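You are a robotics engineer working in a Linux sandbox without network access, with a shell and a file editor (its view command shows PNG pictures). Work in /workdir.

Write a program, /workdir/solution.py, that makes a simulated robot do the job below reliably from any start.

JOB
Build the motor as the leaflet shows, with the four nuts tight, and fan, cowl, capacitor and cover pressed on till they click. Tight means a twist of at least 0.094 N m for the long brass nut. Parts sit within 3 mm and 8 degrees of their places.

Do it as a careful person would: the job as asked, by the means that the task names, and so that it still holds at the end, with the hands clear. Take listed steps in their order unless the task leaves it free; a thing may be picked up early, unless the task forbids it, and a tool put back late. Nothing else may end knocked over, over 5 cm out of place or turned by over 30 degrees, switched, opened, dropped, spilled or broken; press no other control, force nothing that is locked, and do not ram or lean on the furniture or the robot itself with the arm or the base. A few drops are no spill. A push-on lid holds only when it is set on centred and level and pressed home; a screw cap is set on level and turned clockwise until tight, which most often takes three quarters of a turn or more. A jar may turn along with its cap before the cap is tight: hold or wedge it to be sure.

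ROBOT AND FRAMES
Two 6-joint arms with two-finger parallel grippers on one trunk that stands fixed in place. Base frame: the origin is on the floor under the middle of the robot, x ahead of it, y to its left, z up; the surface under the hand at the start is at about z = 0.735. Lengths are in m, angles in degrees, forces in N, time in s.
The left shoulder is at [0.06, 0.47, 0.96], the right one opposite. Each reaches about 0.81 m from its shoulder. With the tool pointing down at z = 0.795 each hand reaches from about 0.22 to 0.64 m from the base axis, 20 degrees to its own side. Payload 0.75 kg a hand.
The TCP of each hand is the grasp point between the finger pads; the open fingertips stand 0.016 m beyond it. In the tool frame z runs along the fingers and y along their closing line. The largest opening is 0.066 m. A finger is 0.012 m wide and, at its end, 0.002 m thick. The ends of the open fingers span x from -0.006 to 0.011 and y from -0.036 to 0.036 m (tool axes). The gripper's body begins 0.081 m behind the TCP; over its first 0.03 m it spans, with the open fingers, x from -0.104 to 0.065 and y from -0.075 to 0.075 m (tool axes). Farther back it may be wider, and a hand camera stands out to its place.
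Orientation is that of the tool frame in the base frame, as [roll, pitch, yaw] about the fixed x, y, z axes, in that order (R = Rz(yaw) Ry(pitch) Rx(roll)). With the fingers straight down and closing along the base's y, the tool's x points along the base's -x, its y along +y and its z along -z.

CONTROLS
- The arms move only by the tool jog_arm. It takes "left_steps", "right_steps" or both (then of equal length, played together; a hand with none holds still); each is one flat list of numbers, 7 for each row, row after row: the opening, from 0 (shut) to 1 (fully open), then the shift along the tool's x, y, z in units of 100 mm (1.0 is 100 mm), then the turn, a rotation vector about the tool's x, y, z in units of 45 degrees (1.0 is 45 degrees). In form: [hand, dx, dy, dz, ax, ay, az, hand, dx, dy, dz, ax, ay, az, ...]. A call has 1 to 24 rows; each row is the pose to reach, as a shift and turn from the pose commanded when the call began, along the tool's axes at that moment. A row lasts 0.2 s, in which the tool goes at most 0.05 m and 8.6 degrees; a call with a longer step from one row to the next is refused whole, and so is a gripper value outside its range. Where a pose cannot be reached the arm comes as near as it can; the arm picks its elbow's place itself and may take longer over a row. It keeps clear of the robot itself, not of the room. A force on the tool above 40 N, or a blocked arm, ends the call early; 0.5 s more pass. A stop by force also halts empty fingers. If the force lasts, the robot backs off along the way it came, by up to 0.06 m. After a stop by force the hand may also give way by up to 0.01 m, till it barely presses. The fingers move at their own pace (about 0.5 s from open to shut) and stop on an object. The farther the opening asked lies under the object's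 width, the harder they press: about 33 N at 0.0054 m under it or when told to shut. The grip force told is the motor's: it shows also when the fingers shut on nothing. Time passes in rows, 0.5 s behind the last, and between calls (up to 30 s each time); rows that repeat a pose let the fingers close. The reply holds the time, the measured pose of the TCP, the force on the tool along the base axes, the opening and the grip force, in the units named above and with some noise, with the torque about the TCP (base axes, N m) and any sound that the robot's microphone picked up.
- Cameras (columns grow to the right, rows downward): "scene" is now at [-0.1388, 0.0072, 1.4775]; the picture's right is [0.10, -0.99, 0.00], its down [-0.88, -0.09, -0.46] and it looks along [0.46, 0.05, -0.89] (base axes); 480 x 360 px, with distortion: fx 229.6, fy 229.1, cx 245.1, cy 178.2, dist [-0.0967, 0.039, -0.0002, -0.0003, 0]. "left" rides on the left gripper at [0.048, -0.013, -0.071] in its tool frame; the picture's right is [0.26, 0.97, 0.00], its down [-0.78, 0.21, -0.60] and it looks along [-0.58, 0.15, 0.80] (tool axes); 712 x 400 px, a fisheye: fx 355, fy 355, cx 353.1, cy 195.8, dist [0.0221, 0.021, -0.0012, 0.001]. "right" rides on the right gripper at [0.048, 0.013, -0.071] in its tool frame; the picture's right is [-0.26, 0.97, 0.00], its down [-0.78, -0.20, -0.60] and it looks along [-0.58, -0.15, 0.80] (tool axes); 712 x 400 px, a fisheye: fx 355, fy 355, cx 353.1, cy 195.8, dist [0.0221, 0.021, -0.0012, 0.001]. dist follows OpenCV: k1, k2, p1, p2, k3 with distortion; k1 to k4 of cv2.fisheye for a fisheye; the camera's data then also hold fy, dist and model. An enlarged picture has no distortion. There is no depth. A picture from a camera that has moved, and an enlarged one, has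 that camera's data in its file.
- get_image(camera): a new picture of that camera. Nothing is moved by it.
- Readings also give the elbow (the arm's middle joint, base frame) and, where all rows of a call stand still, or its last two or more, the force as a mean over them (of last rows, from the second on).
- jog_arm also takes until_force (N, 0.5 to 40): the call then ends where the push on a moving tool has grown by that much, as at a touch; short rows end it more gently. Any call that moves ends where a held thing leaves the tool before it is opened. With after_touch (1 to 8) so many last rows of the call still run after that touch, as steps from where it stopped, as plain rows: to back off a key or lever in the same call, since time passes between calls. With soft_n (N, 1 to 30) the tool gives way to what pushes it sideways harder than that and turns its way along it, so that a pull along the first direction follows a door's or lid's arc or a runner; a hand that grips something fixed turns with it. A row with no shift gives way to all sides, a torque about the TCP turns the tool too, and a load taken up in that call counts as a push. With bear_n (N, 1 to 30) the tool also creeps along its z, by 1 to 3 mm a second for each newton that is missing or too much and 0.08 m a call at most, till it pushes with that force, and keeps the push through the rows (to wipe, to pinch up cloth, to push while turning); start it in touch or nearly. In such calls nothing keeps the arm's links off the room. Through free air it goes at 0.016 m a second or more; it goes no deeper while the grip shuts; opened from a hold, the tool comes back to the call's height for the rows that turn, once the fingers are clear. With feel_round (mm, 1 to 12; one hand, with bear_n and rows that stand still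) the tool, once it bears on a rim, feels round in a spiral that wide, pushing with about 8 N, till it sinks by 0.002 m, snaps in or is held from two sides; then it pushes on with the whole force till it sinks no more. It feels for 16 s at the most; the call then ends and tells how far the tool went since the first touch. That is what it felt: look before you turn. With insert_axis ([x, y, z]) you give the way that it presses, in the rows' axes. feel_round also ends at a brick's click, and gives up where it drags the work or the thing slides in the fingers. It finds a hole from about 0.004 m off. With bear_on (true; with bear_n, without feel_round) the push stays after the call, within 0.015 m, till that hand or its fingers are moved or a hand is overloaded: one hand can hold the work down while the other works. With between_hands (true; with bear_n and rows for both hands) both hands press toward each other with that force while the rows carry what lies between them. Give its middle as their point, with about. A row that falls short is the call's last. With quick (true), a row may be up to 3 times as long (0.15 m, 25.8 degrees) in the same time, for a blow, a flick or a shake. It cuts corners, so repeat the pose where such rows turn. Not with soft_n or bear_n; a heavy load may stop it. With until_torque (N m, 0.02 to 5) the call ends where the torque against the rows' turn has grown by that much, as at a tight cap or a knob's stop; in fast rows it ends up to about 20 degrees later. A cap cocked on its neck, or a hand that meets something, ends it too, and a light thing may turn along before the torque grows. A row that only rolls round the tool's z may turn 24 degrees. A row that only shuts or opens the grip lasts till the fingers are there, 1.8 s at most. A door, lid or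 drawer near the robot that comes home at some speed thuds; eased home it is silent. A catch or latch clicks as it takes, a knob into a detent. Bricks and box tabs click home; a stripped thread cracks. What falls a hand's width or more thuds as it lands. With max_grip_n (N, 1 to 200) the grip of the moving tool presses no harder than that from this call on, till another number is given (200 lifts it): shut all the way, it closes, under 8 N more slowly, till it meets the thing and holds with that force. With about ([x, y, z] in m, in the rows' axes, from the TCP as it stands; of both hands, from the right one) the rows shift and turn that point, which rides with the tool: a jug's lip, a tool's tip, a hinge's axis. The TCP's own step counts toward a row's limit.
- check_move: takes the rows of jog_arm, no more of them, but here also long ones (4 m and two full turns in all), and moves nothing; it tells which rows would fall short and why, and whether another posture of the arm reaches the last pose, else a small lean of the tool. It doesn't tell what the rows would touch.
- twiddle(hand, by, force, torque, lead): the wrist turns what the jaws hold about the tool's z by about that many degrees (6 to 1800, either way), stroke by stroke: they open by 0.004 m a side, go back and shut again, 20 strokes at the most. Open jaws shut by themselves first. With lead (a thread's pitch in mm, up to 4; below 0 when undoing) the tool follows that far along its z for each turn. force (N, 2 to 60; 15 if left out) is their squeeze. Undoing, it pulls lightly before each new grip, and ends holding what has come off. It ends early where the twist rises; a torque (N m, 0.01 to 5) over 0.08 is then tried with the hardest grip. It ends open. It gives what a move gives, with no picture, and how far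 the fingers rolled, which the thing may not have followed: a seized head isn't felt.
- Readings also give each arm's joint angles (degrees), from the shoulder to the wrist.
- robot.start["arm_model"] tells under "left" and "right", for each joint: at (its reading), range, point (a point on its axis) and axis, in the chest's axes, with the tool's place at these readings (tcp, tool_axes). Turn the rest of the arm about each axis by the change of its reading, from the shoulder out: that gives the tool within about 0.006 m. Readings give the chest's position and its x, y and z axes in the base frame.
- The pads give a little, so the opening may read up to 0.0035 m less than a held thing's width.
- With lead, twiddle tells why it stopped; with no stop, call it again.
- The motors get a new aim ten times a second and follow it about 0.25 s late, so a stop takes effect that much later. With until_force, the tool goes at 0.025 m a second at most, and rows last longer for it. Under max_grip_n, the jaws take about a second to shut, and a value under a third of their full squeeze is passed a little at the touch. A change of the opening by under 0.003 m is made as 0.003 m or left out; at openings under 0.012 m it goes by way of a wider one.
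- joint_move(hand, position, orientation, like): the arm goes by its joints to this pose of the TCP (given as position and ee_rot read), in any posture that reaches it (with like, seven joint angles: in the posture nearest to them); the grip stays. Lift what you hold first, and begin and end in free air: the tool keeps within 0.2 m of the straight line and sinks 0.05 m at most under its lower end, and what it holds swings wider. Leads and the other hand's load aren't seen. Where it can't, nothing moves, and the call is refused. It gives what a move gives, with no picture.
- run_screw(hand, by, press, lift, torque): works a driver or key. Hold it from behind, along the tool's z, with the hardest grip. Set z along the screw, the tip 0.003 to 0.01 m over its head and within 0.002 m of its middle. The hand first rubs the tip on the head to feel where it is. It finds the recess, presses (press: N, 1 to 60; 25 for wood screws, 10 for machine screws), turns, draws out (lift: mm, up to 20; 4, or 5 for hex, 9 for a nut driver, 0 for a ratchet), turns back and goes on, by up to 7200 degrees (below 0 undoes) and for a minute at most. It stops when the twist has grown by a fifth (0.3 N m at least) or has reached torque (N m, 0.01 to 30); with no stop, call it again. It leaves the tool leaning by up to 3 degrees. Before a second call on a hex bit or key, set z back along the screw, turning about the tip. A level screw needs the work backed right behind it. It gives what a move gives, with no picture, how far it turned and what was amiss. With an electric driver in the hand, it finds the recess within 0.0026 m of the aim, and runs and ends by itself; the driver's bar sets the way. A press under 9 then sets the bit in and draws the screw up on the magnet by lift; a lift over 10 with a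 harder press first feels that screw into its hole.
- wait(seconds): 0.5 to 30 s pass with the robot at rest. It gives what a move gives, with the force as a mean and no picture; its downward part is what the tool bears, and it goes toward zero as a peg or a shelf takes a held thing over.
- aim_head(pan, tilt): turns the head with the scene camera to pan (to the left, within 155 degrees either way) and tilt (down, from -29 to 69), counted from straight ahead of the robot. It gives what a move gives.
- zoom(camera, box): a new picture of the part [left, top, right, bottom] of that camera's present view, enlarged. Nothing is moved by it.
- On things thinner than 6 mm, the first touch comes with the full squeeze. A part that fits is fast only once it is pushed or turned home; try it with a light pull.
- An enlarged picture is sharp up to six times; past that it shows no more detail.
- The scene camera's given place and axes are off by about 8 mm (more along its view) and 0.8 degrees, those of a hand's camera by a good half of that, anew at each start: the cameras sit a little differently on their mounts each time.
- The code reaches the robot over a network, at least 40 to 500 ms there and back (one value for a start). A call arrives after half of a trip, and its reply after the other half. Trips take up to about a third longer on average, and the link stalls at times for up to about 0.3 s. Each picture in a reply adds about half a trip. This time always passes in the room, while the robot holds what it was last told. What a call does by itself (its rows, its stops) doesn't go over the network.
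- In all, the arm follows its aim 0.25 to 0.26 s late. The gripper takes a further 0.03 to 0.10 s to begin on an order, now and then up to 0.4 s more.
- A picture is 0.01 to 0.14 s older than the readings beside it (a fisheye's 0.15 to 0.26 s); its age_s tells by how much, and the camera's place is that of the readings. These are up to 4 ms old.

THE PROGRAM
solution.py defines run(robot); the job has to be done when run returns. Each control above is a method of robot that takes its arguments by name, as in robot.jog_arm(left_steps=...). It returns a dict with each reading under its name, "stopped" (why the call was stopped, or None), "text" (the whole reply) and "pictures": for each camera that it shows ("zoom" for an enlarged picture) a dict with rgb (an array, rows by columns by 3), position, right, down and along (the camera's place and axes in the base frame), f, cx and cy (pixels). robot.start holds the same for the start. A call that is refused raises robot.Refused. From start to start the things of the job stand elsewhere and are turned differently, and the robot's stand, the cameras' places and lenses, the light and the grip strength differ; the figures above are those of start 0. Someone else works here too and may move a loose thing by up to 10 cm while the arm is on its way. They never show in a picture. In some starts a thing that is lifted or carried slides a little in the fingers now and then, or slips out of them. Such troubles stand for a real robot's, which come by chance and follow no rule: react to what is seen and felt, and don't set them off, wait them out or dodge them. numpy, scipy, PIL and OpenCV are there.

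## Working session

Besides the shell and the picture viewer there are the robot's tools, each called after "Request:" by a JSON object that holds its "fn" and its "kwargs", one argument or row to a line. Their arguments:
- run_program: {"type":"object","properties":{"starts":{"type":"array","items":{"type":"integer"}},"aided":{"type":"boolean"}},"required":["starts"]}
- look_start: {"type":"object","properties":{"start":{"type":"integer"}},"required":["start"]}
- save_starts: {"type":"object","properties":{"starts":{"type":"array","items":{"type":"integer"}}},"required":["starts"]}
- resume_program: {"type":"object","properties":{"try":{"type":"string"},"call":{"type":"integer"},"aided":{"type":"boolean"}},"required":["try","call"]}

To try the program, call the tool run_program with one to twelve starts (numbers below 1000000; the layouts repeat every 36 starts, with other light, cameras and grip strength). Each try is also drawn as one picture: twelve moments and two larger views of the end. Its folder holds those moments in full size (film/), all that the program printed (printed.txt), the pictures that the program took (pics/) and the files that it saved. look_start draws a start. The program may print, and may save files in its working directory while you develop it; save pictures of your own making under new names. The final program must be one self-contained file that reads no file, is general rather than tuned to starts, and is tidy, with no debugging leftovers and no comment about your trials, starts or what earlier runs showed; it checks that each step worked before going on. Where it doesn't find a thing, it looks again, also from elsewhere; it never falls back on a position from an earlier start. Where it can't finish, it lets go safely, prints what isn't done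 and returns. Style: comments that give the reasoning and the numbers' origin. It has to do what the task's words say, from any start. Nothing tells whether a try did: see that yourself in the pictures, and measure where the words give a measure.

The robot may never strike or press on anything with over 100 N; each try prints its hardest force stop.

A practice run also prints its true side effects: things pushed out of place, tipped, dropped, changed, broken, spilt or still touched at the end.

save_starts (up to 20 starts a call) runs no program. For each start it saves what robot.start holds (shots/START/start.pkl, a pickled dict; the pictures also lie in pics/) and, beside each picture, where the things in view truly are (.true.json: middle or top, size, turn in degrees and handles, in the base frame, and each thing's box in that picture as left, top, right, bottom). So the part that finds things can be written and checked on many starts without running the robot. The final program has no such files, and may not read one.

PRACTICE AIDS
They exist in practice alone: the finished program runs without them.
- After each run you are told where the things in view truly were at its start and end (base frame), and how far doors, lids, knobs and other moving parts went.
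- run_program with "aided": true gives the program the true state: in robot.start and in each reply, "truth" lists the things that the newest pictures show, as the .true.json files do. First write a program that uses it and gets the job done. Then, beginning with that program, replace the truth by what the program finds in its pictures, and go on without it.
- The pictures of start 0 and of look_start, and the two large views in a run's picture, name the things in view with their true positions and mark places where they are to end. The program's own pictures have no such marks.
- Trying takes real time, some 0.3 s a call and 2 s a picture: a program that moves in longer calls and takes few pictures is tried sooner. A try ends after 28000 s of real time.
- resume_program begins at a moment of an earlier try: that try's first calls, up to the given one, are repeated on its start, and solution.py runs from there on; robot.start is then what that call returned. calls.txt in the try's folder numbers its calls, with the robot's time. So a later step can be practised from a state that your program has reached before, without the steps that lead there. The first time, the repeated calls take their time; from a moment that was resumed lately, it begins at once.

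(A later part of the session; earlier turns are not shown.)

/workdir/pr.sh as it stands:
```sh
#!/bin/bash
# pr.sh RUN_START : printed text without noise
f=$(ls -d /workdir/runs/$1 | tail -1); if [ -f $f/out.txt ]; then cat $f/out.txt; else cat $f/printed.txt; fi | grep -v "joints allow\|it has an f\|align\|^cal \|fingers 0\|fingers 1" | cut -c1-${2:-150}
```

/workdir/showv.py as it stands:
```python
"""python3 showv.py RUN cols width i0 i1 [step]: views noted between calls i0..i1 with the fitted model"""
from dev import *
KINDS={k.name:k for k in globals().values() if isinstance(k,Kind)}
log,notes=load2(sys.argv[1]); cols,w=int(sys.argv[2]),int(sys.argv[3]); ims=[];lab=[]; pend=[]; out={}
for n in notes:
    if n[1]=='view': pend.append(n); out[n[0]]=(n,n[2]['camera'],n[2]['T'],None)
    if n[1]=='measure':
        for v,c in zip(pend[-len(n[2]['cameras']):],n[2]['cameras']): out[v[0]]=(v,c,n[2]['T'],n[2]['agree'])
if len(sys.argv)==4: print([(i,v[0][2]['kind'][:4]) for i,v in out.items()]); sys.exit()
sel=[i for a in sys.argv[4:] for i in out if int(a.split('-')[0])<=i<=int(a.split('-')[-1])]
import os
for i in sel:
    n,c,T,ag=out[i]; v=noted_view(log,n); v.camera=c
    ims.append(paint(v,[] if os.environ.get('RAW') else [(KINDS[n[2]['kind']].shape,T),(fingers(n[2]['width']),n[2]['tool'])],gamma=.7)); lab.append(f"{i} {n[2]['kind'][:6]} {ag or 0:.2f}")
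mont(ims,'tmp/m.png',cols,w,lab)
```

```bash
cd /workdir; ./pr.sh 016_start10 190 | sed -n '/^10 nut/,$p'
```

```text
10 nut left lean 20 heading -15 cost 1.1 t 500
   measure 0.97 [-0.48 -0.56 -0.27] [-0.17 -0.01 -0.92] at [-171.77   15.17   -0.27] tilt 0.2
   at grasp [ 0.85  0.45 -0.01] [0.13 0.12 0.09]
   width 12.0 force 33.1
   measure 0.75 [0.89 0.21 0.11] [ 0.3  -1.22  2.45] at [ 30.5   28.34 161.6 ] tilt 1.5
   measure 0.92 [-0.17 -0.08 -0.02] [ 0.12  0.54 -0.51] at [ 27.73  27.54 133.13] tilt 0.7
    sink [ 28.22  28.   128.54] short 1.4 [-0.2, 0.0, 2.1]
    sink [ 27.97  28.11 127.04] short 0.5 [-0.4, 0.2, 5.8]
    stroke t 565 w 12.0 f 34 [ 0.39 -0.39 -0.35] [-0.17  0.11 -0.4 ] roll 0.54 [-6.2, 4.2, -1.0] [0.08, -0.01, 0.08] 
   measure 0.89 [ 0.19 -0.03  0.05] [-0.56 -0.16  0.39] at [ 28.19  27.97 127.09] tilt 0.6
    stroke t 571 w 12.0 f 33 [ 0.39 -0.69 -1.19] [-0.37  0.06  0.  ] roll 0.25 [-7.1, 4.9, 0.8] [0.03, -0.07, 0.05] 
    stroke t 576 w 12.0 f 33 [-0.21  0.31 -1.19] [ 0.28 -0.07 -0.29] roll 0.20 [-6.5, 4.7, 0.7] [0.08, -0.06, 0.06] 
    stroke t 581 w 12.0 f 33 [-0.21  1.01 -1.09] [-0.15  0.02 -0.26] roll 0.58 [-5.0, 2.7, -1.5] [-0.01, -0.08, 0.06] 
    stroke t 586 w 12.0 f 33 [-0.11  0.11 -1.09] [ 0.07 -0.03 -0.33] roll 0.38 [-5.7, 4.8, -0.5] [0.08, -0.1, 0.06] 
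    stroke t 592 w 12.0 f 33 [-0.01  0.11 -1.39] [ 0.04  0.07 -0.06] roll 0.11 [-5.5, 3.5, -0.4] [0.05, -0.07, 0.07] 
    stroke t 597 w 12.0 f 33 [-0.11  0.11 -0.79] [ 0.26  0.02 -0.13] roll -0.01 [-4.7, 3.6, 0.1] [-0.07, -0.07, 0.04] 
    stroke t 602 w 12.0 f 32 [-0.21  0.41 -0.59] [-0.35 -0.03 -0.26] roll 0.63 [-5.9, 4.3, 0.7] [0.12, 0.01, 0.05] 
    stroke t 607 w 12.0 f 33 [-0.31  0.51 -1.09] [ 0.07 -0.03 -0.13] roll 0.20 [-5.7, 4.1, -0.7] [0.03, -0.09, 0.09] 
    stroke t 613 w 12.0 f 33 [-0.41  0.71 -1.79] [ 0.26  0.02 -0.03] roll -0.01 [-7.7, 5.5, 1.1] [0.05, -0.06, 0.05] 
    stroke t 618 w 12.0 f 33 [-0.31  0.31 -0.99] [-0.13 -0.07 -0.03] roll 0.21 [-6.0, 4.4, -0.1] [0.05, -0.11, 0.06] 
   measure 0.90 [ 0.18  0.01 -1.62] [-0.57  0.21  0.01] at [ 28.18  28.01 125.47] tilt 0.6
    stroke t 624 w 12.0 f 33 [-0.1  -0.98 -1.02] [-0.05  0.04 -0.36] roll 0.35 [-5.5, 4.2, -0.1] [0.04, -0.12, 0.03] 
    stroke t 629 w 12.0 f 33 [-0.4   0.02 -0.72] [-0.05  0.04 -0.16] roll 0.24 [-6.2, 3.0, -0.1] [0.07, -0.14, 0.03] 
    stroke t 634 w 12.0 f 33 [-0.6   1.02 -1.62] [-0.05  0.04 -0.36] roll 0.62 [-5.6, 4.6, 0.9] [0.07, -0.06, 0.08] 
    stroke t 640 w 12.0 f 33 [-0.6   0.92 -1.62] [ 0.12  0.18 -0.09] roll 0.17 [-4.1, 2.8, -0.4] [-0.02, -0.11, 0.02] 
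    stroke t 645 w 12.0 f 33 [-0.2  -0.08 -1.02] [-0.03 -0.05  0.08] roll -0.03 [-5.9, 4.7, -0.5] [0.0, -0.1, 0.03] 
    stroke t 650 w 12.0 f 33 [-0.7   1.42 -1.42] [0.14 0.09 0.04] roll 0.07 [-4.1, 2.6, -0.5] [0.03, -0.13, 0.09] 
    stroke t 656 w 12.0 f 33 [-0.2   0.02 -0.52] [ 0.02  0.15 -0.29] roll 0.32 [-4.9, 3.6, -0.8] [0.11, -0.07, 0.06] 
    stroke t 661 w 12.0 f 33 [-0.1  -1.28 -0.52] [-0.22 -0.1  -0.22] roll 0.29 [-6.0, 4.5, -0.6] [0.06, -0.11, 0.01] 
    stroke t 666 w 12.0 f 33 [-0.2  -0.98 -1.02] [-0.17  0.11 -0.29] roll 0.37 [-5.5, 3.9, -0.2] [0.05, -0.11, 0.05] 
    stroke t 672 w 12.0 f 33 [-0.4   0.62 -0.92] [ 0.02  0.15 -0.19] roll 0.30 [-4.7, 2.3, -0.2] [0.09, -0.03, 0.07] 
   measure 0.88 [ 0.15  0.01 -1.71] [-0.73 -0.08  0.68] at [ 28.15  28.01 123.76] tilt 0.7
    stroke t 678 w 12.0 f 33 [-0.18 -0.27 -1.13] [-0.15  0.01 -0.05] roll 0.18 [-6.9, 4.6, 0.3] [0.07, -0.1, 0.07] 
    stroke t 683 w 12.0 f 33 [-0.18 -0.57 -0.83] [-0.1  -0.17 -0.08] roll 0.14 [-7.0, 4.0, 0.7] [0.07, -0.11, 0.04] 
    stroke t 688 w 12.0 f 33 [-0.28  0.03 -0.83] [-0.15  0.01  0.05] roll 0.09 [-4.3, 1.8, -1.6] [0.1, -0.11, 0.07] 
    stroke t 694 w 12.0 f 33 [-0.38 -0.07 -1.63] [-0.01 -0.14 -0.28] roll 0.38 [-7.9, 5.5, 1.7] [0.07, -0.08, 0.05] 
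    stroke t 699 w 12.0 f 33 [-0.18 -0.77 -0.23] [-0.    0.24 -0.22] roll 0.13 [-5.2, 2.6, 0.0] [0.04, -0.03, 0.04] 
    stroke t 704 w 12.0 f 33 [-0.38 -0.37 -0.53] [-0.39  0.15 -0.12] roll 0.39 [-7.7, 4.7, 0.1] [0.05, -0.11, 0.1] 
    stroke t 710 w 12.0 f 33 [-0.58  0.33 -1.83] [ 0.26  0.02 -0.21] roll 0.15 [-5.9, 3.6, 1.0] [0.09, -0.08, 0.07] 
    stroke t 715 w 12.0 f 34 [-0.48 -0.87 -1.53] [-0.3  -0.22 -0.28] roll 0.51 [-7.8, 5.8, 0.8] [0.05, -0.13, 0.07] 
    stroke t 720 w 12.0 f 33 [-0.88  1.23 -1.43] [-0.1   0.22 -0.32] roll 0.62 [-4.0, 2.9, -1.4] [-0.02, -0.17, 0.06] 
    stroke t 725 w 12.0 f 33 [-0.48 -0.97 -0.63] [ 0.11 -0.21 -0.24] roll 0.10 [-6.9, 4.0, -0.2] [0.04, -0.15, 0.06] 
   measure 0.98 [ 0.18  0.2  -1.74] [-0.25 -0.17  0.73] at [ 28.18  28.2  122.02] tilt 0.3
    stroke t 731 w 12.0 f 33 [-0.67  0.14 -1.34] [ 0.26  0.02 -0.3 ] roll 0.20 [-4.8, 3.5, 0.3] [0.05, -0.14, 0.06] 
    stroke t 736 w 12.0 f 33 [-0.67 -0.06 -0.94] [-0.   -0.14 -0.07] roll 0.12 [-7.1, 4.3, 0.1] [0.08, -0.08, 0.05] 
    stroke t 742 w 12.0 f 33 [-0.57 -1.06 -1.64] [-0.15  0.01 -0.24] roll 0.31 [-6.1, 4.4, -0.1] [0.06, -0.14, 0.06] 
    stroke t 747 w 12.0 f 33 [-0.77  0.54 -0.74] [ 0.1   0.27 -0.11] roll 0.12 [-4.6, 2.6, -0.5] [0.05, -0.1, 0.06] 
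    stroke t 752 w 12.0 f 33 [-0.77 -0.46 -0.74] [-0.1   0.22 -0.41] roll 0.48 [-4.4, 4.2, 0.2] [0.08, 0.02, 0.1] 
    stroke t 757 w 12.0 f 33 [-0.77  0.44 -0.34] [-0.03 -0.05 -0.1 ] roll 0.20 [-4.8, 2.2, -0.9] [0.05, -0.12, 0.09] 
    stroke t 763 w 12.0 f 33 [-0.97 -0.16 -0.54] [-0.05  0.04 -0.24] roll 0.29 [-3.5, 3.1, 0.2] [0.1, 0.03, 0.08] 
    stroke t 768 w 12.0 f 33 [-0.87 -0.06 -1.34] [ 0.22  0.2  -0.38] roll 0.27 [-3.8, 4.4, -0.5] [0.06, -0.01, 0.1] 
    stroke t 773 w 12.5 f 32 [-0.97  0.54 -2.14] [ 0.43 -0.22 -0.99] roll 0.94 [-5.4, 3.7, 0.4] [-0.03, -0.07, 0.27] 
    stroke t 778 w 12.3 f 33 [-0.97  0.84 -2.04] [ 0.07 -0.03 -0.9 ] roll 1.14 [-4.2, 3.5, 0.7] [0.0, 0.01, 0.26] 
   measure 0.72 [-0.01 -0.56 -1.83] [ 0.18 -0.16  0.99] at [ 27.99  27.44 120.19] tilt 0.2
    stroke t 784 w 12.3 f 33 [-1.17  0.24 -0.94] [ 0.12  0.18 -0.08] roll 0.03 [-4.3, 4.6, 0.0] [0.0, 0.0, -0.03] 
    stroke t 790 w 13.0 f 33 [-0.87 -0.46 -0.94] [ 0.14  0.09 -0.34] roll 0.23 [-5.1, 3.8, -0.8] [0.02, 0.02, -0.01] 
    stroke t 795 w 13.8 f 33 [-1.17  0.54 -1.14] [ 0.36  0.05 -0.7 ] roll 0.60 [-3.7, 3.0, 0.3] [-0.01, 0.01, 0.19] 
    stroke t 800 w 13.5 f 33 [-1.17  0.24 -1.14] [ 0.19 -0.09 -0.77] roll 0.78 [-4.7, 2.8, -2.1] [-0.04, 0.1, 0.28] 
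    stroke t 805 w 13.5 f 33 [-0.77 -0.96 -0.24] [ 0.12 -0.21 -0.83] roll 0.73 [-4.6, 2.1, -1.2] [-0.01, 0.01, 0.3] 
    stroke t 811 w 13.0 f 33 [-1.07  0.34 -1.34] [ 0.43 -0.22 -0.89] roll 0.77 [-4.4, 2.4, -0.2] [0.01, -0.01, 0.29] 
    stroke t 816 w 12.5 f 33 [-0.87 -0.56 -1.04] [ 0.04 -0.32 -0.9 ] roll 0.96 [-5.2, 3.2, -0.8] [-0.02, -0.05, 0.35] 
   measure 0.41 [ 0.05 -0.1   0.37] [-0.1   3.24 -4.23] at [ 28.05  27.9  122.02] tilt 3.2
  => gap None
14 slinger ring left lean 20 heading -45 cost 0.7 t 820
   measure 0.75 [ 0.52  0.08 -0.01] [-0.05 -0.05 -0.  ] at [ 84.83 279.96   5.99] tilt 0.1
   at grasp [-0.18  1.24  0.11] [0.23 0.13 0.02]
   width 19.2 force 9.7
   measure 0.85 [ 0.49 -0.27 -0.25] [ 1.01  1.21 -0.  ] at [  0.56  -1.97 171.59] tilt 1.8
   measure 0.84 [-0.16 -0.03  0.11] [0.04 0.15 0.  ] at [ -0.18   0.34 146.2 ] tilt 0.2
    sink [  1.19  -0.2  142.69] short 2.5 [1.5, 0.8, 3.2]
    sink [  1.45  -0.01 135.5 ] short 1.3 [1.5, 0.0, 1.6]
    sink [  1.98  -0.23 132.78] short 3.3 [-0.9, 1.4, 5.6]
   measure 0.88 [-0.26  0.03 -0.1 ] [0.18 1.6  0.  ] at [ -1.02  -0.18 169.83] tilt 1.9
   measure 0.74 [ 0.15 -0.07  0.09] [-0.42  0.34  0.  ] at [  0.84  -0.74 147.82] tilt 0.5
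   measure 0.70 [-0.15  0.18  0.05] [ 0.02  0.07 -0.  ] at [  0.25  -0.22 146.84] tilt 0.1
    sink [  1.24   0.17 141.53] short 0.7 [1.9, -1.5, 2.0]
    sink [  1.33   0.09 136.02] short 0.5 [0.7, -1.5, 1.5]
    sink [  1.6   -0.19 133.21] short 3.2 [-1.0, 0.9, 5.3]
   measure 0.82 [0.04 0.05 1.01] [0.87 1.   0.  ] at [  0.85  -0.   171.76] tilt 1.1
   measure 0.85 [-0.28 -0.12 -0.86] [-0.5  -0.01  0.  ] at [  0.06   0.35 144.94] tilt 0.7
    sink [  1.     0.18 141.32] short 2.4 [2.0, -0.9, 2.1]
    sink [  0.88   0.21 136.91] short 1.6 [0.6, -0.7, 2.3]
    sink [  1.23   0.04 133.22] short 2.3 [0.1, 0.3, 4.7]
    sink [  1.99  -0.85 131.62] short 4.4 [-0.6, 1.6, 9.2]
   measure 0.85 [ 0.06 -0.08  0.7 ] [ 1.1   2.34 -0.  ] at [  0.55  -0.93 170.01] tilt 2.6
   measure 0.86 [ 0.27  0.29 -0.63] [-0.29  0.37  0.  ] at [  0.05   0.65 145.78] tilt 0.4
    sink [  1.71   0.11 142.38] short 2.6 [1.0, -0.8, 2.9]
    sink [  1.77  -0.12 134.08] short 0.3 [1.1, -0.7, 1.4]
    sink [  1.97  -0.36 132.46] short 4.4 [-0.7, 1.4, 5.0]
    sink [  2.91  -0.76 131.85] short 9.0 [-2.6, 3.0, 10.1]
   measure 0.90 [-0.05 -0.33  1.59] [ 1.32  0.96 -0.  ] at [ -0.1   -0.39 170.74] tilt 1.4
TROUBLE the slinger ring does not go in
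   ! jog_arm {'heard': 'thud'}
15 fan right lean 35 heading 52 cost 2.2 t 948
   measure 0.63 [ 0.   -0.19 -0.45] [-0.   -0.02  0.19] at [ -19.09 -191.1    -0.45] tilt 0.0
   at grasp [-0.09 -0.48  0.09] [0.07 0.04 0.11]
   width 47.8 force 19.0
   measure 0.65 [ 2.06  1.6  -2.07] [ 0.   -0.11  0.21] at [  4.22   0.67 168.71] tilt 0.1
   measure 0.65 [-0.75 -0.09 -0.28] [-2.68  2.71  2.01] at [  0.16   0.27 145.5 ] tilt 3.8
    sink [  1.37   0.74 141.64] short 2.1 [0.4, 0.4, 4.7]
    sink [  1.82   0.92 141.17] short 5.5 [-0.8, -1.8, 6.8]
    press 6 [ -2.71  -5.14 140.67] [-0.8, 1.3, 4.2]
    press 12 [ -2.37  -5.18 139.98] [2.7, 3.0, 14.6]
    press 18 [ -2.37  -5.36 138.27] [1.4, 1.5, 16.4]
   ! jog_arm {'heard': 'snap'}
    press 24 [ -3.04  -6.76 132.03] [4.1, 5.7, 24.3]
    press 28 [ -3.95  -7.57 130.02] [0.4, 0.3, 27.9]
   clicked False
   measure 0.40 [1.55 0.09 2.87] [-0.68 -1.2   1.43] at [  1.55   0.09 135.87] tilt 1.4
    press 6 [ -1.01   1.21 148.45] [-0.4, 0.1, 7.6]
    press 12 [ -0.93   1.22 148.05] [0.9, 2.7, 13.9]
    press 18 [ -0.95   1.07 147.94] [-0.4, -0.8, 18.0]
    press 24 [ -0.58   1.15 147.73] [4.8, 4.6, 27.4]
   tamp False
   measure 0.44 [ 1.74 -0.44  1.6 ] [-1.1  -1.46 -1.15] at [  1.74  -0.44 134.6 ] tilt 1.8
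  => gap None
16 cowl right lean 40 heading 53 cost 2.6 t 1042
   measure 0.86 [-0.23  0.34 -0.44] [ 0.11 -0.03 -0.  ] at [  84.77 -217.66   -0.94] tilt 0.1
   at grasp [-0.58  0.39  0.12] [ 0.15  0.07 -0.15]
   width 58.7 force 19.6
   measure 0.78 [ 0.3  -0.03 -0.45] [-0.22  0.13  0.  ] at [  1.3   -4.34 172.36] tilt 0.4
   measure 0.72 [-0.22 -0.27  0.62] [-0.06  0.01 -0.  ] at [ -0.25  -0.18 150.49] tilt 0.0
    sink [ -0.84   0.43 145.69] short 1.2 [1.0, 1.3, 0.7]
    sink [ -0.07  -0.76 137.07] short -2.6 [0.7, 0.7, 1.3]
    sink [  0.06  -0.65 132.67] short 1.6 [1.3, 0.9, 0.5]
    sink [  0.64  -1.67 128.96] short 2.3 [0.9, 0.6, 1.2]
    sink [  2.04  -0.63 127.47] short 4.5 [-1.6, -1.2, 4.9]
    press 6 [  3.31   1.39 150.  ] [3.9, 2.9, 6.9]
    press 12 [  3.81   2.09 147.79] [3.7, 3.0, 13.4]
    press 18 [  4.28   2.21 146.59] [3.2, 2.4, 19.0]
   ! jog_arm {'heard': 'snap'}
    press 24 [  1.02  -1.71 126.43] [4.7, 4.0, 19.0]
    press 30 [  1.1   -1.76 125.42] [2.6, 4.9, 31.9]
   ! jog_arm {'heard': 'pop'}
   clicked False
   measure 0.36 [-0.45 -0.75  5.35] [-0.84  0.17  0.  ] at [ -0.45  -0.75 125.  ] tilt 0.9
    press 6 [ -0.31  -3.47 146.85] [1.9, 1.2, 3.4]
    press 12 [ -0.12  -3.83 145.35] [-2.7, -4.3, 14.0]
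    press 18 [ -0.68  -4.07 144.26] [2.1, 3.1, 16.8]
   ! jog_arm {'heard': 'snap'}
    press 24 [ -4.03  -8.25 122.21] [3.0, 4.8, 17.9]
    press 30 [ -3.95  -8.55 121.61] [2.6, 4.8, 27.8]
   tamp False
   measure 0.36 [-0.35 -0.59  2.65] [-0.36  0.12  0.  ] at [ -0.35  -0.59 122.3 ] tilt 0.4
  => gap None
   ! get_image {'taken': ''}
no capacitor
calls 635 real 2437 cpu 57
```

```bash
cd /workdir; ./pr.sh 016_start7 170 | sed -n '/^6 washer/,$p'; for s in 14 16; do ./pr.sh 016_start$s 170 | sed -n '/^14 sling/,$p'; done
```

```text
6 washer right lean 40 heading 45 cost 2.9 t 693
   measure 0.74 [-0.93  0.31 -0.34] [-0.14 -0.27 -0.  ] at [-128.76 -197.73    7.66] tilt 0.3
   at grasp [-0.15  0.19 -0.41] [-0.08 -0.13  0.17]
   width 13.4 force 10.0
   measure 0.67 [1.03 1.65 1.16] [-0.36  0.01 -0.  ] at [ 28.82  28.81 161.47] tilt 0.5
   measure 0.84 [ 1.45  0.99 -1.11] [ 0.5  -0.18  0.  ] at [ 29.43  29.51 133.37] tilt 0.4
   measure 0.80 [ 0.15  0.14 -0.02] [ 0.16 -0.03  0.  ] at [ 28.99  27.81 135.03] tilt 0.4
    sink [ 29.69  27.62 131.05] short 2.0 [1.9, 0.5, 2.9]
    sink [ 31.09  28.3  129.76] short 3.8 [1.4, 0.6, 4.9]
    sink [ 30.99  28.27 128.33] short 6.1 [-0.1, -0.8, 4.7]
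    sink [ 29.17  28.36 121.35] short 1.4 [-1.6, -1.1, 6.2]
   measure 0.42 [-1.42  0.7  10.19] [1.47 2.18 0.  ] at [ 26.58  28.7  129.84] tilt 2.6
  => gap None
10 nut right lean 45 heading 68 cost 4.2 t 782
   measure 0.95 [ 0.18 -0.49 -0.4 ] [-0.09 -0.03  1.49] at [-171.12  -55.49   -0.4 ] tilt 0.1
TROUBLE out of the right arm's reach
14 slinger ring left lean 45 heading -45 cost 4.5 t 804
   measure 0.87 [-0.02  0.06 -0.19] [ 0.02 -0.02  0.  ] at [ 84.98 280.06   5.81] tilt 0.0
   at grasp [-0.53 -0.62  0.18] [-0.09  0.07 -0.06]
   width 19.2 force 9.2
   measure 0.89 [-0.36  0.33 -0.2 ] [-0.06  0.27 -0.  ] at [ -1.17  -4.88 174.21] tilt 0.5
   measure 0.64 [-0.2  -0.4   0.06] [ 0.41 -0.26 -0.  ] at [ -0.46  -0.29 145.54] tilt 0.5
    sink [ -0.51  -0.38 139.54] short 0.0 [-0.2, 0.5, 0.6]
    sink [ -0.46  -0.52 134.15] short 0.6 [-0.4, -0.4, 2.2]
    sink [  0.04  -0.7  128.75] short 0.6 [1.1, -0.4, 1.3]
    sink [ -0.13  -0.82 127.66] short 0.9 [-1.2, 0.4, 2.8]
    press 6 [  1.8   -1.78 128.25] [-4.4, 3.9, 9.0]
   measure 0.96 [-0.17  0.32 -0.36] [-0.21 -0.25  0.  ] at [ -0.17   0.32 127.34] tilt 0.3
  => gap -0.4
15 fan right lean 30 heading 45 cost 1.2 t 870
   measure 0.55 [-0.07 -0.1  -0.15] [ 0.05  0.01 -0.34] at [ 125.36 -131.42   -0.15] tilt 0.0
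   at grasp [-0.79 -0.15  0.64] [0.1  0.   0.05]
   width 0.0 force 15.7
TROUBLE the fingers missed the fan
16 cowl right lean 30 heading 38 cost 1.3 t 896
   measure 0.89 [ 0.68 -0.25 -0.66] [-0.01 -0.    0.  ] at [  77.54 -257.06   -1.16] tilt 0.0
   at grasp [-0.2  -0.47 -0.52] [-0.12 -0.09  0.09]
   width 59.0 force 19.4
   measure 0.72 [-0.07  0.54 -0.32] [ 0.28  0.01 -0.  ] at [ -0.29   3.28 172.26] tilt 0.2
   measure 0.72 [-0.74 -0.01 -0.36] [-0.36  0.37 -0.  ] at [ -0.53   0.43 150.77] tilt 0.4
    sink [ -0.27   0.32 144.76] short -0.0 [0.7, 0.3, 2.2]
    sink [ -0.21   0.31 138.55] short -0.2 [1.7, 1.0, 1.5]
    sink [ -0.33   0.09 131.86] short -0.7 [0.8, 0.9, 0.8]
    sink [  0.22   0.99 125.45] short -0.4 [0.5, 1.1, 2.6]
    sink [  0.39   0.45 120.25] short 0.8 [1.1, 2.1, 4.6]
    sink [  0.8    0.83 120.18] short 1.9 [-0.7, 0.4, 5.5]
    press 6 [  1.72   0.42 144.62] [0.4, 0.4, 10.0]
    press 12 [  0.53  -0.62 137.62] [-1.0, -0.8, 11.8]
    press 18 [ -1.73  -2.61 123.44] [3.7, 3.1, 12.7]
    press 24 [ -1.63  -3.04 122.86] [0.4, 0.3, 22.3]
    press 30 [ -1.55  -3.22 122.56] [4.8, 3.9, 29.7]
   clicked False
   measure 0.43 [-0.02  0.5   0.01] [-0.14  0.98  0.  ] at [ -0.02   0.5  119.66] tilt 1.0
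    press 6 [  0.62  -0.29 148.66] [-1.4, -1.3, 6.5]
    press 12 [ -1.96  -2.3  138.03] [-2.4, -2.1, 7.1]
    press 18 [ -8.36  -5.83 127.19] [-5.6, -4.6, 18.5]
    press 24 [ -9.57  -6.51 126.98] [-2.9, -3.6, 29.3]
   ! jog_arm {'heard': 'thud', 'stopped in row 4 (right hand)': 'the held thing left the tool; the commanded pose is now the measured one'}
TROUBLE the right arm was stopped: stopped in row 4 (right hand): the held thing left the tool; the commanded pose is now the measured one
   ! get_image {'taken': ''}
no capacitor
calls 523 real 1589 cpu 45
14 slinger ring left lean 20 heading -53 cost 0.9 t 844
   measure 0.78 [ 0.43 -0.46 -0.27] [-0.02 -0.03 -0.  ] at [ 83.93 279.86   5.73] tilt 0.0
   at grasp [-0.22 -0.53  0.93] [0.05 0.11 0.08]
   width 19.1 force 9.6
   measure 0.71 [ 0.24 -0.37  0.23] [-0.1  -0.34 -0.  ] at [ -1.84  -2.12 174.31] tilt 0.6
   measure 0.83 [-0.12  0.41 -0.07] [0.54 1.66 0.  ] at [ -0.63   0.16 146.38] tilt 1.8
    sink [  0.98   0.25 143.15] short 2.8 [-0.2, 1.3, 2.1]
    sink [  1.56   0.62 135.55] short 1.2 [0.9, -0.8, 0.3]
    sink [  1.97  -0.05 132.24] short 2.7 [0.4, 0.6, 5.1]
    sink [  2.3   -0.81 130.62] short 6.1 [-0.3, -0.6, 10.8]
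   measure 0.67 [-0.57 -0.22  0.65] [-2.21 -0.03 -0.  ] at [ -0.81  -1.35 171.58] tilt 2.1
   measure 0.81 [ 0.69 -0.06 -0.37] [-0.26 -0.34 -0.  ] at [  0.56  -0.03 145.81] tilt 0.5
    sink [  1.78  -0.48 143.  ] short 3.2 [0.7, 0.2, 2.9]
    sink [  2.07  -0.51 135.  ] short 1.2 [0.2, -1.2, 1.7]
    sink [  2.66  -1.21 132.1 ] short 3.1 [0.7, -2.1, 6.2]
   measure 0.78 [-0.03  0.01  0.45] [ 0.03  0.26 -0.  ] at [ -0.74  -0.38 170.89] tilt 0.2
   measure 0.67 [-0.28 -0.18 -0.4 ] [-0.2   0.17 -0.  ] at [  0.4   -0.   145.78] tilt 0.4
    sink [  1.74  -0.83 142.75] short 3.0 [1.4, 0.0, 2.2]
    sink [  1.76  -0.32 135.36] short 1.6 [0.4, 0.1, 1.7]
    sink [  1.83  -0.86 132.35] short 3.0 [0.9, -0.8, 4.3]
    sink [  2.41  -1.73 131.24] short 7.0 [-1.4, 1.0, 11.6]
   measure 0.71 [-0.01 -0.01  0.11] [ 0.16 -0.    0.  ] at [ -0.3   -0.79 170.27] tilt 0.0
   measure 0.69 [-0.01 -0.12  0.04] [-0.07  0.15 -0.  ] at [ -0.21  -0.47 146.31] tilt 0.2
    sink [  1.33  -1.34 143.2 ] short 2.9 [1.5, 0.0, 3.0]
    sink [  1.72  -0.55 136.28] short 2.0 [2.0, -1.1, 2.0]
    sink [  1.79  -0.95 132.7 ] short 2.4 [0.0, 0.3, 5.0]
    sink [  2.46  -1.61 131.98] short 7.2 [-1.4, 1.7, 8.1]
   measure 0.79 [0.2  0.5  0.58] [ 0.86 -0.1   0.  ] at [  0.97  -0.1  172.35] tilt 0.9
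   measure 0.77 [ 0.14 -0.06 -0.72] [ 0.19 -0.37  0.  ] at [  0.87  -0.24 145.57] tilt 0.5
    sink [  2.13  -1.13 143.07] short 3.5 [0.4, -0.2, 2.8]
    sink [  2.03  -0.3  134.58] short 1.0 [-0.1, -1.5, 1.6]
    sink [  2.55  -1.08 131.56] short 3.0 [0.7, -1.1, 8.7]
    sink [  2.9   -1.52 131.46] short 7.3 [-0.8, 0.7, 11.0]
   measure 0.79 [ 0.1  -0.08  1.5 ] [ 0.12 -0.03  0.  ] at [  0.59   0.04 171.29] tilt 0.3
TROUBLE the slinger ring does not go in
15 fan left lean 25 heading -38 cost 1.0 t 975
   measure 0.60 [-0.47  0.08 -0.15] [-0.06 -0.01  0.01] at [146.98  78.36  -0.15] tilt 0.1
   at grasp [-0.77  0.16 -0.59] [-0.03 -0.25 -0.03]
   width 47.5 force 18.4
   measure 0.42 [ 2.39 -1.09 -1.84] [0.21 0.43 2.42] at [  3.28  -0.4  169.81] tilt 0.6
   measure 0.54 [ 0.06 -1.47  0.93] [-0.1  -0.18 -0.48] at [  0.43  -1.54 147.9 ] tilt 0.2
   measure 0.65 [0.55 0.28 0.32] [-0.11  0.22  0.37] at [  0.83   0.4  146.78] tilt 0.3
    sink [  1.86   0.48 141.85] short 1.1 [-0.7, -0.8, 1.9]
    sink [  2.2   -0.41 136.81] short 1.0 [2.6, -1.9, 0.6]
    sink [  2.88  -0.97 134.44] short 1.9 [-0.4, -0.7, 7.2]
    sink [  3.13  -1.17 134.25] short 3.8 [-1.2, 1.3, 9.0]
    press 6 [ -1.47   2.64 142.89] [-0.8, 0.4, 11.3]
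    press 12 [ -2.01   3.16 140.58] [-1.4, 0.2, 13.8]
   ! jog_arm {'heard': 'snap'}
    press 18 [ -3.35   4.04 133.53] [3.1, -5.2, 15.7]
    press 24 [ -3.96   4.02 132.33] [2.5, -2.2, 23.1]
    press 29 [ -4.32   4.39 131.14] [2.0, -0.9, 26.1]
   clicked False
   measure 0.44 [ 1.16 -0.46  2.02] [-1.28  1.99  1.45] at [  1.16  -0.46 135.02] tilt 2.4
    press 6 [  0.19  -0.87 148.11] [1.2, -2.6, 6.1]
    press 12 [  0.31  -0.8  147.71] [0.8, -1.6, 14.9]
    press 18 [  0.32  -0.78 147.7 ] [0.9, -1.2, 19.1]
    press 24 [  0.53  -0.82 147.6 ] [2.0, -2.9, 27.7]
   tamp False
   measure 0.48 [ 1.67 -0.44  1.21] [-1.25 -0.15  2.15] at [  1.67  -0.44 134.21] tilt 1.3
  => gap 1.2
   ! get_image {'taken': ''}
no cowl
   ! get_image {'taken': ''}
no capacitor
calls 576 real 2191 cpu 58
14 slinger ring left lean 40 heading -53 cost 3.2 t 841
   measure 0.79 [ 0.18 -1.13 -0.28] [ 0.01 -0.03  0.  ] at [ 85.17 280.04   5.72] tilt 0.0
   at grasp [ 0.16 -0.24  0.64] [-0.06  0.21  0.24]
   width 18.8 force 10.3
   measure 0.83 [ 0.46 -1.08 -0.23] [-0.11 -0.02  0.  ] at [ -0.65  -3.49 172.7 ] tilt 0.5
   measure 0.75 [0.12 0.37 0.05] [ 0.56 -0.25 -0.  ] at [  0.28   0.16 147.39] tilt 0.5
    sink [  0.4   -0.65 142.39] short 1.0 [-0.7, -0.2, 1.5]
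    sink [  0.08  -0.42 136.58] short 0.2 [0.0, -0.4, 2.0]
    sink [  0.59  -1.13 132.9 ] short 2.3 [-1.6, 0.6, 3.7]
    sink [  1.14  -1.47 132.41] short 5.2 [-2.9, 3.9, 7.8]
   measure 0.82 [ 0.14  0.24 -0.04] [-0.03  0.32 -0.  ] at [  0.32   0.86 168.25] tilt 0.6
   measure 0.73 [ 0.04 -0.06  0.21] [ 0.28 -0.11 -0.  ] at [ -0.33  -0.02 146.97] tilt 0.2
    sink [  0.15  -1.12 142.89] short 1.9 [-0.2, 1.2, 1.7]
    sink [  0.09  -0.81 135.9 ] short -1.0 [0.9, -0.4, 1.2]
    sink [  0.79  -1.1  132.81] short 2.9 [-1.1, 2.0, 4.0]
    sink [  1.17  -1.85 132.52] short 8.2 [-4.7, 5.0, 7.4]
   measure 0.74 [-0.26 -0.85  0.8 ] [-0.07  0.79  0.  ] at [ -0.6   -0.   169.67] tilt 0.7
   measure 0.84 [-0.19  1.07 -0.95] [ 0.88 -0.05  0.  ] at [ -0.38   1.51 144.55] tilt 0.8
   measure 0.77 [ 0.21 -0.2   0.02] [-0.14 -0.    0.  ] at [  0.07   0.1  145.79] tilt 0.3
    sink [  0.34  -0.65 142.31] short 2.5 [-0.1, -0.9, 2.3]
    sink [  0.09  -0.68 137.12] short 3.3 [0.7, -1.0, 1.9]
    sink [  0.45  -1.15 133.03] short 1.9 [-0.2, 0.8, 2.8]
    sink [  0.89  -1.69 132.45] short 5.2 [-2.6, 3.4, 9.2]
   measure 0.85 [-0.02 -0.3   0.16] [0.75 0.87 0.  ] at [  0.21   1.03 168.22] tilt 1.0
   measure 0.76 [-0.16  0.1  -0.16] [-0.47  0.3   0.  ] at [ -0.48   0.08 146.32] tilt 0.6
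    sink [ -0.21  -0.9  142.84] short 2.5 [-1.1, 1.2, 2.2]
    sink [  0.05  -0.77 134.74] short 0.4 [0.9, -0.3, 1.9]
    sink [  0.34  -1.51 132.66] short 3.9 [0.2, 2.1, 3.5]
    sink [  0.98  -1.94 132.08] short 8.8 [-1.9, 3.8, 7.9]
   measure 0.72 [ 0.38 -0.59  1.07] [ 0.27 -0.2   0.  ] at [  1.48   0.4  170.43] tilt 0.5
TROUBLE the slinger ring does not go in
15 fan right lean 20 heading 45 cost 0.8 t 957
   ! jog_arm {'heard': 'thud'}
   measure 0.59 [-0.38 -0.12  0.05] [-0.03 -0.09 -0.11] at [-147.16  -29.12    0.05] tilt 0.1
   at grasp [-0.33 -0.68  0.16] [0.14 0.11 0.12]
   width 48.8 force 17.9
   measure 0.48 [ 0.85  0.6  -1.7 ] [ 0.18 -0.13  0.09] at [  0.4    0.96 169.46] tilt 0.1
   measure 0.63 [ 0.27 -0.18  0.18] [-0.36  0.34 -0.19] at [  0.49   0.57 145.74] tilt 0.4
    sink [  0.6   -0.08 141.16] short 1.4 [-0.3, 1.1, 3.8]
    sink [  2.49   1.12 139.84] short 4.7 [0.9, 0.3, 5.3]
    press 6 [ -1.95  -2.79 145.44] [-0.4, -0.7, 10.8]
    press 12 [ -3.68  -4.45 138.95] [-2.9, -2.5, 10.5]
    press 18 [ -6.15  -7.2  129.76] [0.1, -0.4, 16.0]
    press 24 [ -6.03  -7.39 129.67] [2.0, 1.8, 26.2]
   clicked False
   measure 0.60 [ 0.81 -0.64  1.39] [ 0.71 -0.54  1.54] at [  0.81  -0.64 134.39] tilt 0.9
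    press 6 [  1.06   0.05 148.92] [-0.5, -1.4, 10.1]
    press 12 [  0.91  -0.09 148.83] [-1.5, -1.1, 13.0]
   ! jog_arm {'heard': 'snap'}
    press 18 [  1.06  -0.19 147.73] [-1.2, -1.6, 18.6]
    press 24 [  1.06  -0.29 147.63] [2.2, 0.1, 26.1]
   tamp False
   measure 0.59 [ 0.36 -0.62  0.35] [ 0.68 -0.69 -0.21] at [  0.36  -0.62 133.35] tilt 1.0
  => gap 0.3
   ! get_image {'taken': ''}
no cowl
   ! get_image {'taken': ''}
no capacitor
calls 607 real 2138 cpu 57
```

```bash
cd /workdir; ./pr.sh 016_start0 170 | sed -n '/^17 cap/,/^0 wave/p;/^5 top/,$p' | grep -v "^  File\|^    [a-z~^]* *[=(~^]"; ./pr.sh 016_start1 170 | sed -n '/^5 top/,/TROUB/p';  ./pr.sh 016_start19 170 | sed -n '/^1 bea/,/TROUB/p'; for s in 14 16; do ./pr.sh 016_start$s 170 | grep -B2 -A12 -m1 "w 1[23].[3-9]\|w 13"; done
```

```text
17 capacitor left lean 5 heading -75 cost 0.1 t 90
   measure 0.94 [-0.33  0.02 -0.17] [-0.1 -0.1 -0. ] at [ -80.96 -103.7    -0.17] tilt 0.1
   at grasp [-0.79  0.45 -0.46] [ 0.11 -0.21  0.2 ]
   width 23.8 force 19.0
   measure 0.90 [-0.22 -0.25 -0.11] [ 0.02  0.31 -0.  ] at [-0.89 71.07 56.17] tilt 0.4
   measure 0.87 [ 0.12 -0.16 -0.37] [ 0.04 -0.02  0.  ] at [-0.12 72.17 30.18] tilt 0.1
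    sink [-0.09 72.14 23.9 ] short -0.3 [1.3, -0.7, 1.0]
    sink [-0.21 72.03 20.  ] short 2.1 [0.0, -0.4, 3.9]
    sink [-0.18 71.68 13.8 ] short -0.2 [0.3, -0.2, 4.0]
    sink [-0.08 71.6  12.24] short 4.4 [-1.5, 1.4, 7.9]
    press 6 [ 0.02 70.68 52.48] [0.1, -0.7, 8.8]
   ! jog_arm {'heard': 'snap'}
    press 12 [-0.   71.22 48.29] [2.5, -2.8, 11.8]
    press 18 [ 0.19 71.21 47.99] [0.7, -1.8, 18.3]
    press 24 [-0.65 72.8  41.39] [3.0, -3.2, 17.2]
    press 30 [-0.88 75.18 31.73] [5.7, -5.5, 18.9]
    press 36 [-1.31 76.65 27.44] [3.2, -3.7, 32.1]
   clicked False
   measure 0.92 [ 0.03  0.1  -0.2 ] [-0.6  -0.76  0.  ] at [ 0.03 72.1   7.8 ] tilt 1.0
  => gap -0.2
18 cover right lean 5 heading 90 cost 0.2 t 177
   measure 0.99 [ 0.76  0.01 -0.52] [ 0.05 -0.    0.  ] at [ -70.53 -183.94   -0.52] tilt 0.0
   at grasp [0.34 0.54 0.17] [ 0.07 -0.03 -0.12]
   width 49.1 force 19.2
   measure 0.85 [ 0.66  0.26 -0.28] [-0.3  -0.14  0.05] at [  0.84 -69.21  64.92] tilt 0.4
   measure 0.83 [-0.59  0.1  -0.07] [ 0.21 -0.05  0.02] at [ -0.81 -70.03  34.73] tilt 0.2
    sink [ -0.49 -69.3   32.92] short 4.2 [0.4, 0.8, 6.4]
    press 6 [ -0.65 -68.89  41.98] [-0.1, -1.6, 7.2]
    press 12 [ -0.71 -69.79  40.78] [2.4, 2.0, 10.6]
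    press 18 [ -0.64 -70.81  38.68] [2.6, 1.1, 17.4]
    press 24 [ -0.76 -71.36  36.77] [2.9, 3.5, 21.6]
    press 30 [ -0.46 -72.19  34.06] [3.4, 5.5, 26.0]
    press 32 [ -0.32 -72.16  33.86] [3.0, 4.2, 35.4]
   clicked False
   measure 0.59 [-0.3  -0.87  1.12] [ 0.26 -0.92 -0.02] at [ -0.3  -70.72  28.72] tilt 1.0
  => gap 1.1
0 wave spring left lean 40 heading -135 cost 6.0 t 253
5 top end shield left lean 15 heading -22 cost 1.1 t 693
   measure 0.76 [-0.37 -0.13 -0.52] [-0.01 -0.3  -0.17] at [-167.62   48.99   -0.52] tilt 0.3
   at grasp [ 0.5  -0.15  0.72] [-0.02 -0.2  -0.05]
   width 52.3 force 33.2
TROUBLE no clear way for the left hand
Traceback (most recent call last):
<run_path>.Trouble: no clear way for the left hand

^^^^^^^^^^^^^^^^^^^^^^^^^^^^^^^^^^^^^^^^^^^^^^^^^^^^^^^^
    raise Trouble(f"no clear way for the {arm.side} hand")
<run_path>.Trouble: no clear way for the left hand

calls 356 real 1073 cpu 40
5 top end shield left lean 20 heading -68 cost 0.9 t 359
   measure 0.77 [ 0.29 -0.37 -0.34] [-0.05  0.21  0.  ] at [143.47 174.71  -0.34] tilt 0.2
   at grasp [ 0.71 -0.28 -0.72] [ 0.03 -0.03 -0.26]
   width 52.2 force 33.0
   measure 0.75 [ 0.62 -0.76 -0.07] [-0.03 -0.26 -0.38] at [  0.33   1.64 158.72] tilt 0.7
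   measure 0.73 [ 0.41  0.18 -0.23] [-0.03 -0.05  0.04] at [  0.28  -0.16 137.19] tilt 0.1
    sink [  0.48  -0.75 132.78] short 1.6 [0.1, 0.7, -0.2]
    sink [ -0.41  -0.52 125.17] short -1.6 [0.8, -0.6, 0.6]
    sink [ -0.75  -0.19 120.27] short 1.1 [0.1, -1.3, 0.3]
    sink [  0.05  -0.27 114.07] short -0.2 [0.3, -0.1, 0.9]
    sink [ -0.32  -0.12 107.14] short -0.9 [-1.8, 0.5, 1.2]
    sink [  0.18  -0.41 106.45] short 3.3 [-1.6, 1.8, 6.9]
   measure 0.75 [-0.   -0.36  0.21] [-0.46 -0.23 -0.05] at [  0.18   1.21 157.98] tilt 0.2
   measure 0.56 [ 0.45  0.47 -0.4 ] [ 0.55  0.15 -0.19] at [  0.07   0.21 136.17] tilt 0.5
    sink [ -0.64  -0.01 130.36] short 0.2 [0.3, -0.4, 0.8]
    sink [ -0.14  -0.3  124.14] short -0.2 [0.1, 0.9, -0.1]
    sink [  0.56  -0.78 120.45] short 2.3 [0.6, 0.2, 0.7]
    sink [  1.28  -0.52 119.86] short 5.4 [-1.7, 1.8, 10.9]
   measure 0.17 [2.13 0.73 5.53] [ 0.24 -0.16 -0.17] at [  3.28   1.78 163.6 ] tilt 0.9
   ! jog_arm {'stopped in row 3 (left hand)': 'the held thing left the tool; the commanded pose is now the measured one'}
TROUBLE the left arm was stopped: stopped in row 3 (left hand): the held thing left the tool; the commanded pose is now the measured one
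1 bearing left lean 40 heading -45 cost 3.4 t 119
   measure 0.80 [ 0.    0.41 -0.08] [-0.15 -0.02  0.  ] at [-124.56  219.51    5.92] tilt 0.2
   at grasp [-0.12  0.32 -0.09] [-0.14  0.21  0.07]
   width 24.4 force 19.2
   measure 0.73 [-0.15 -0.49 -0.54] [ 0.27  0.75 -0.  ] at [-1.5  -1.1  78.47] tilt 0.9
   measure 0.76 [ 0.11  0.33 -0.38] [-0.09 -0.9  -0.  ] at [ 0.27 -0.02 53.57] tilt 0.8
    sink [ 0.33  0.5  48.27] short 0.7 [-0.7, 0.2, 2.0]
   ! jog_arm {'stopped in row 4 (left hand)': 'the held thing left the tool; the commanded pose is now the measured one'}
TROUBLE the left arm was stopped: stopped in row 4 (left hand): the held thing left the tool; the commanded pose is now the measured one
    stroke t 786 w 12.2 f 33 [-1.29 -0.27 -0.57] [ 0.06  0.2  -0.58] roll 0.57 [-3.7, 4.1, 0.0] [0.08, 0.06, 0.06] 
    stroke t 791 w 12.2 f 33 [-1.39 -0.07 -0.97] [ 0.28  0.03 -0.92] roll 0.82 [-4.3, 2.9, -1.0] [0.01, 0.03, 0.28] 
    stroke t 796 w 13.5 f 33 [-1.49 -0.07 -0.47] [ 0.17  0.11 -0.65] roll 0.57 [-3.4, 3.9, 0.3] [0.0, -0.05, 0.1] 
    stroke t 802 w 13.5 f 33 [-1.49 -0.57 -0.67] [ 0.27  0.12 -0.65] roll 0.46 [-4.7, 4.8, 0.2] [-0.05, 0.03, 0.23] 
   measure 0.41 [ 0.57  0.46 -1.94] [-0.69  0.76 -0.14] at [ 28.57  28.46 120.07] tilt 1.0
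    stroke t 808 w 12.9 f 33 [-1.39 -0.07 -0.17] [ 0.36  0.22 -0.88] roll 0.71 [-4.7, 4.7, 0.7] [-0.02, -0.08, 0.31] 
    stroke t 814 w 12.2 f 33 [-1.59  0.33 -0.87] [ 0.49 -0.05 -0.49] roll 0.21 [-4.4, 3.8, -0.1] [-0.09, -0.16, 0.29] 
    stroke t 819 w 12.2 f 33 [-1.69  0.43 -1.17] [ 0.37  0.13 -0.55] roll 0.40 [-3.8, 2.6, 0.2] [0.01, -0.02, 0.22] 
    stroke t 824 w 12.2 f 33 [-1.29 -0.57 -0.37] [ 0.17  0.11 -0.35] roll 0.18 [-4.2, 5.6, 0.2] [0.04, -0.07, 0.06] 
    stroke t 830 w 13.2 f 33 [-1.79 -0.27 -1.07] [ 0.16  0.2  -0.38] roll 0.27 [-3.5, 3.7, -0.4] [-0.06, -0.04, 0.01] 
    stroke t 835 w 13.5 f 33 [-1.29 -0.27 -0.17] [ 0.26  0.31 -0.32] roll 0.13 [-4.5, 4.3, -0.8] [0.01, 0.0, 0.15] 
    stroke t 840 w 13.5 f 33 [-1.39 -0.27 -0.57] [ 0.16  0.21 -0.68] roll 0.61 [-4.2, 4.0, -0.5] [-0.04, -0.01, 0.14] 
   measure 0.34 [0.86 0.64 2.5 ] [-0.83 -0.53 -0.48] at [ 28.86  28.64 124.15] tilt 1.0
  => gap None
14 slinger ring left lean 20 heading -53 cost 0.9 t 844
    stroke t 812 w 12.2 f 33 [-0.69  0.08  0.21] [-0.12  0.08 -0.44] roll 0.52 [-3.6, -4.0, -0.3] [0.01, 0.04, 0.07] 
    stroke t 818 w 12.2 f 33 [-0.39  0.18 -0.39] [-0.09 -0.01 -0.64] roll 0.77 [-3.2, -4.6, 0.1] [0.02, 0.06, 0.19] 
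    stroke t 824 w 13.2 f 33 [-0.19  0.18  0.11] [ 0.16  0.17 -0.89] roll 0.84 [-4.4, -5.8, 0.3] [0.05, 0.01, 0.31] 
    stroke t 830 w 12.2 f 33 [-0.89 -0.12  0.31] [ 0.13  0.27 -0.59] roll 0.52 [-3.7, -5.6, -0.2] [0.11, -0.06, 0.22] 
   measure 0.83 [ 0.31 -0.16 -1.5 ] [0.53 0.8  5.18] at [-27.69 -28.16 120.15] tilt 1.0
    stroke t 836 w 13.9 f 33 [-0.49  0.08 -0.79] [ 0.19  0.07 -0.49] roll 0.50 [-4.9, -5.4, 0.3] [0.01, -0.03, 0.09] 
   measure 0.67 [-0.56  0.44 -0.74] [  1.28   1.97 -11.32] at [-28.56 -27.56 120.91] tilt 2.3
  => gap -0.7
14 slinger ring left lean 40 heading -53 cost 3.2 t 841
   measure 0.79 [ 0.18 -1.13 -0.28] [ 0.01 -0.03  0.  ] at [ 85.17 280.04   5.72] tilt 0.0
   at grasp [ 0.16 -0.24  0.64] [-0.06  0.21  0.24]
   width 18.8 force 10.3
   measure 0.83 [ 0.46 -1.08 -0.23] [-0.11 -0.02  0.  ] at [ -0.65  -3.49 172.7 ] tilt 0.5
   measure 0.75 [0.12 0.37 0.05] [ 0.56 -0.25 -0.  ] at [  0.28   0.16 147.39] tilt 0.5
    sink [  0.4   -0.65 142.39] short 1.0 [-0.7, -0.2, 1.5]
```

```bash
cd /workdir; python3 showv.py 016_start14 4 400 | tr -d "'" | cut -c1-1500; python3 showv.py 016_start0 4 400 | tr -d "'" | cut -c1-500
```

```text
[(50, wave), (62, wave), (63, wave), (67, wave), (68, wave), (73, wave), (74, wave), (82, bear), (94, bear), (95, bear), (102, bear), (103, bear), (108, bear), (109, bear), (117, stat), (129, stat), (130, stat), (140, stat), (141, stat), (149, stat), (150, stat), (156, roto), (170, roto), (171, roto), (178, roto), (179, roto), (193, roto), (194, roto), (199, bear), (212, bear), (213, bear), (217, bear), (218, bear), (232, bear), (233, bear), (239, top ), (249, top ), (250, top ), (254, top ), (255, top ), (262, top ), (263, top ), (269, top ), (270, top ), (274, top ), (275, top ), (287, top ), (288, top ), (294, wash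), (305, wash), (306, wash), (310, wash), (311, wash), (317, wash), (318, wash), (325, nut), (340, nut), (341, nut), (345, nut), (346, nut), (350, nut), (351, nut), (362, nut), (363, nut), (374, nut), (375, nut), (386, nut), (387, nut), (398, nut), (399, nut), (410, nut), (411, nut), (417, slin), (427, slin), (428, slin), (432, slin), (433, slin), (439, slin), (440, slin), (450, slin), (451, slin), (456, slin), (457, slin), (464, slin), (465, slin), (471, slin), (472, slin), (476, slin), (477, slin), (483, slin), (484, slin), (491, slin), (492, slin), (498, slin), (499, slin), (508, fan), (523, fan), (524, fan), (528, fan), (529, fan), (536, fan), (537, fan), (551, fan), (552, fan), (565, fan), (566, fan)]
[(49, capa), (65, capa), (66, capa), (73, capa), (74, capa), (89, capa), (90, capa), (96, cove), (107, cove), (108, cove), (115, cove), (116, cove), (128, cove), (129, cove), (136, wave), (148, wave), (149, wave), (159, wave), (160, wave), (167, wave), (168, wave), (172, wave), (173, wave), (181, bear), (192, bear), (193, bear), (203, bear), (204, bear), (208, bear), (209, bear), (215, bear), (216, bear), (224, stat), (239, stat), (240, stat), (253, stat), (254, stat), (262, stat), (263, stat), 
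```

```bash
cd /workdir; RAW=1 python3 showv.py 016_start14 4 380 386-387 410-411 432-433 551-552; cp tmp/m.png tmp/m1.png; RAW=1 python3 showv.py 016_start0 4 380 89-90 107-108 115-116 128-129
```

```text
(no output)
```

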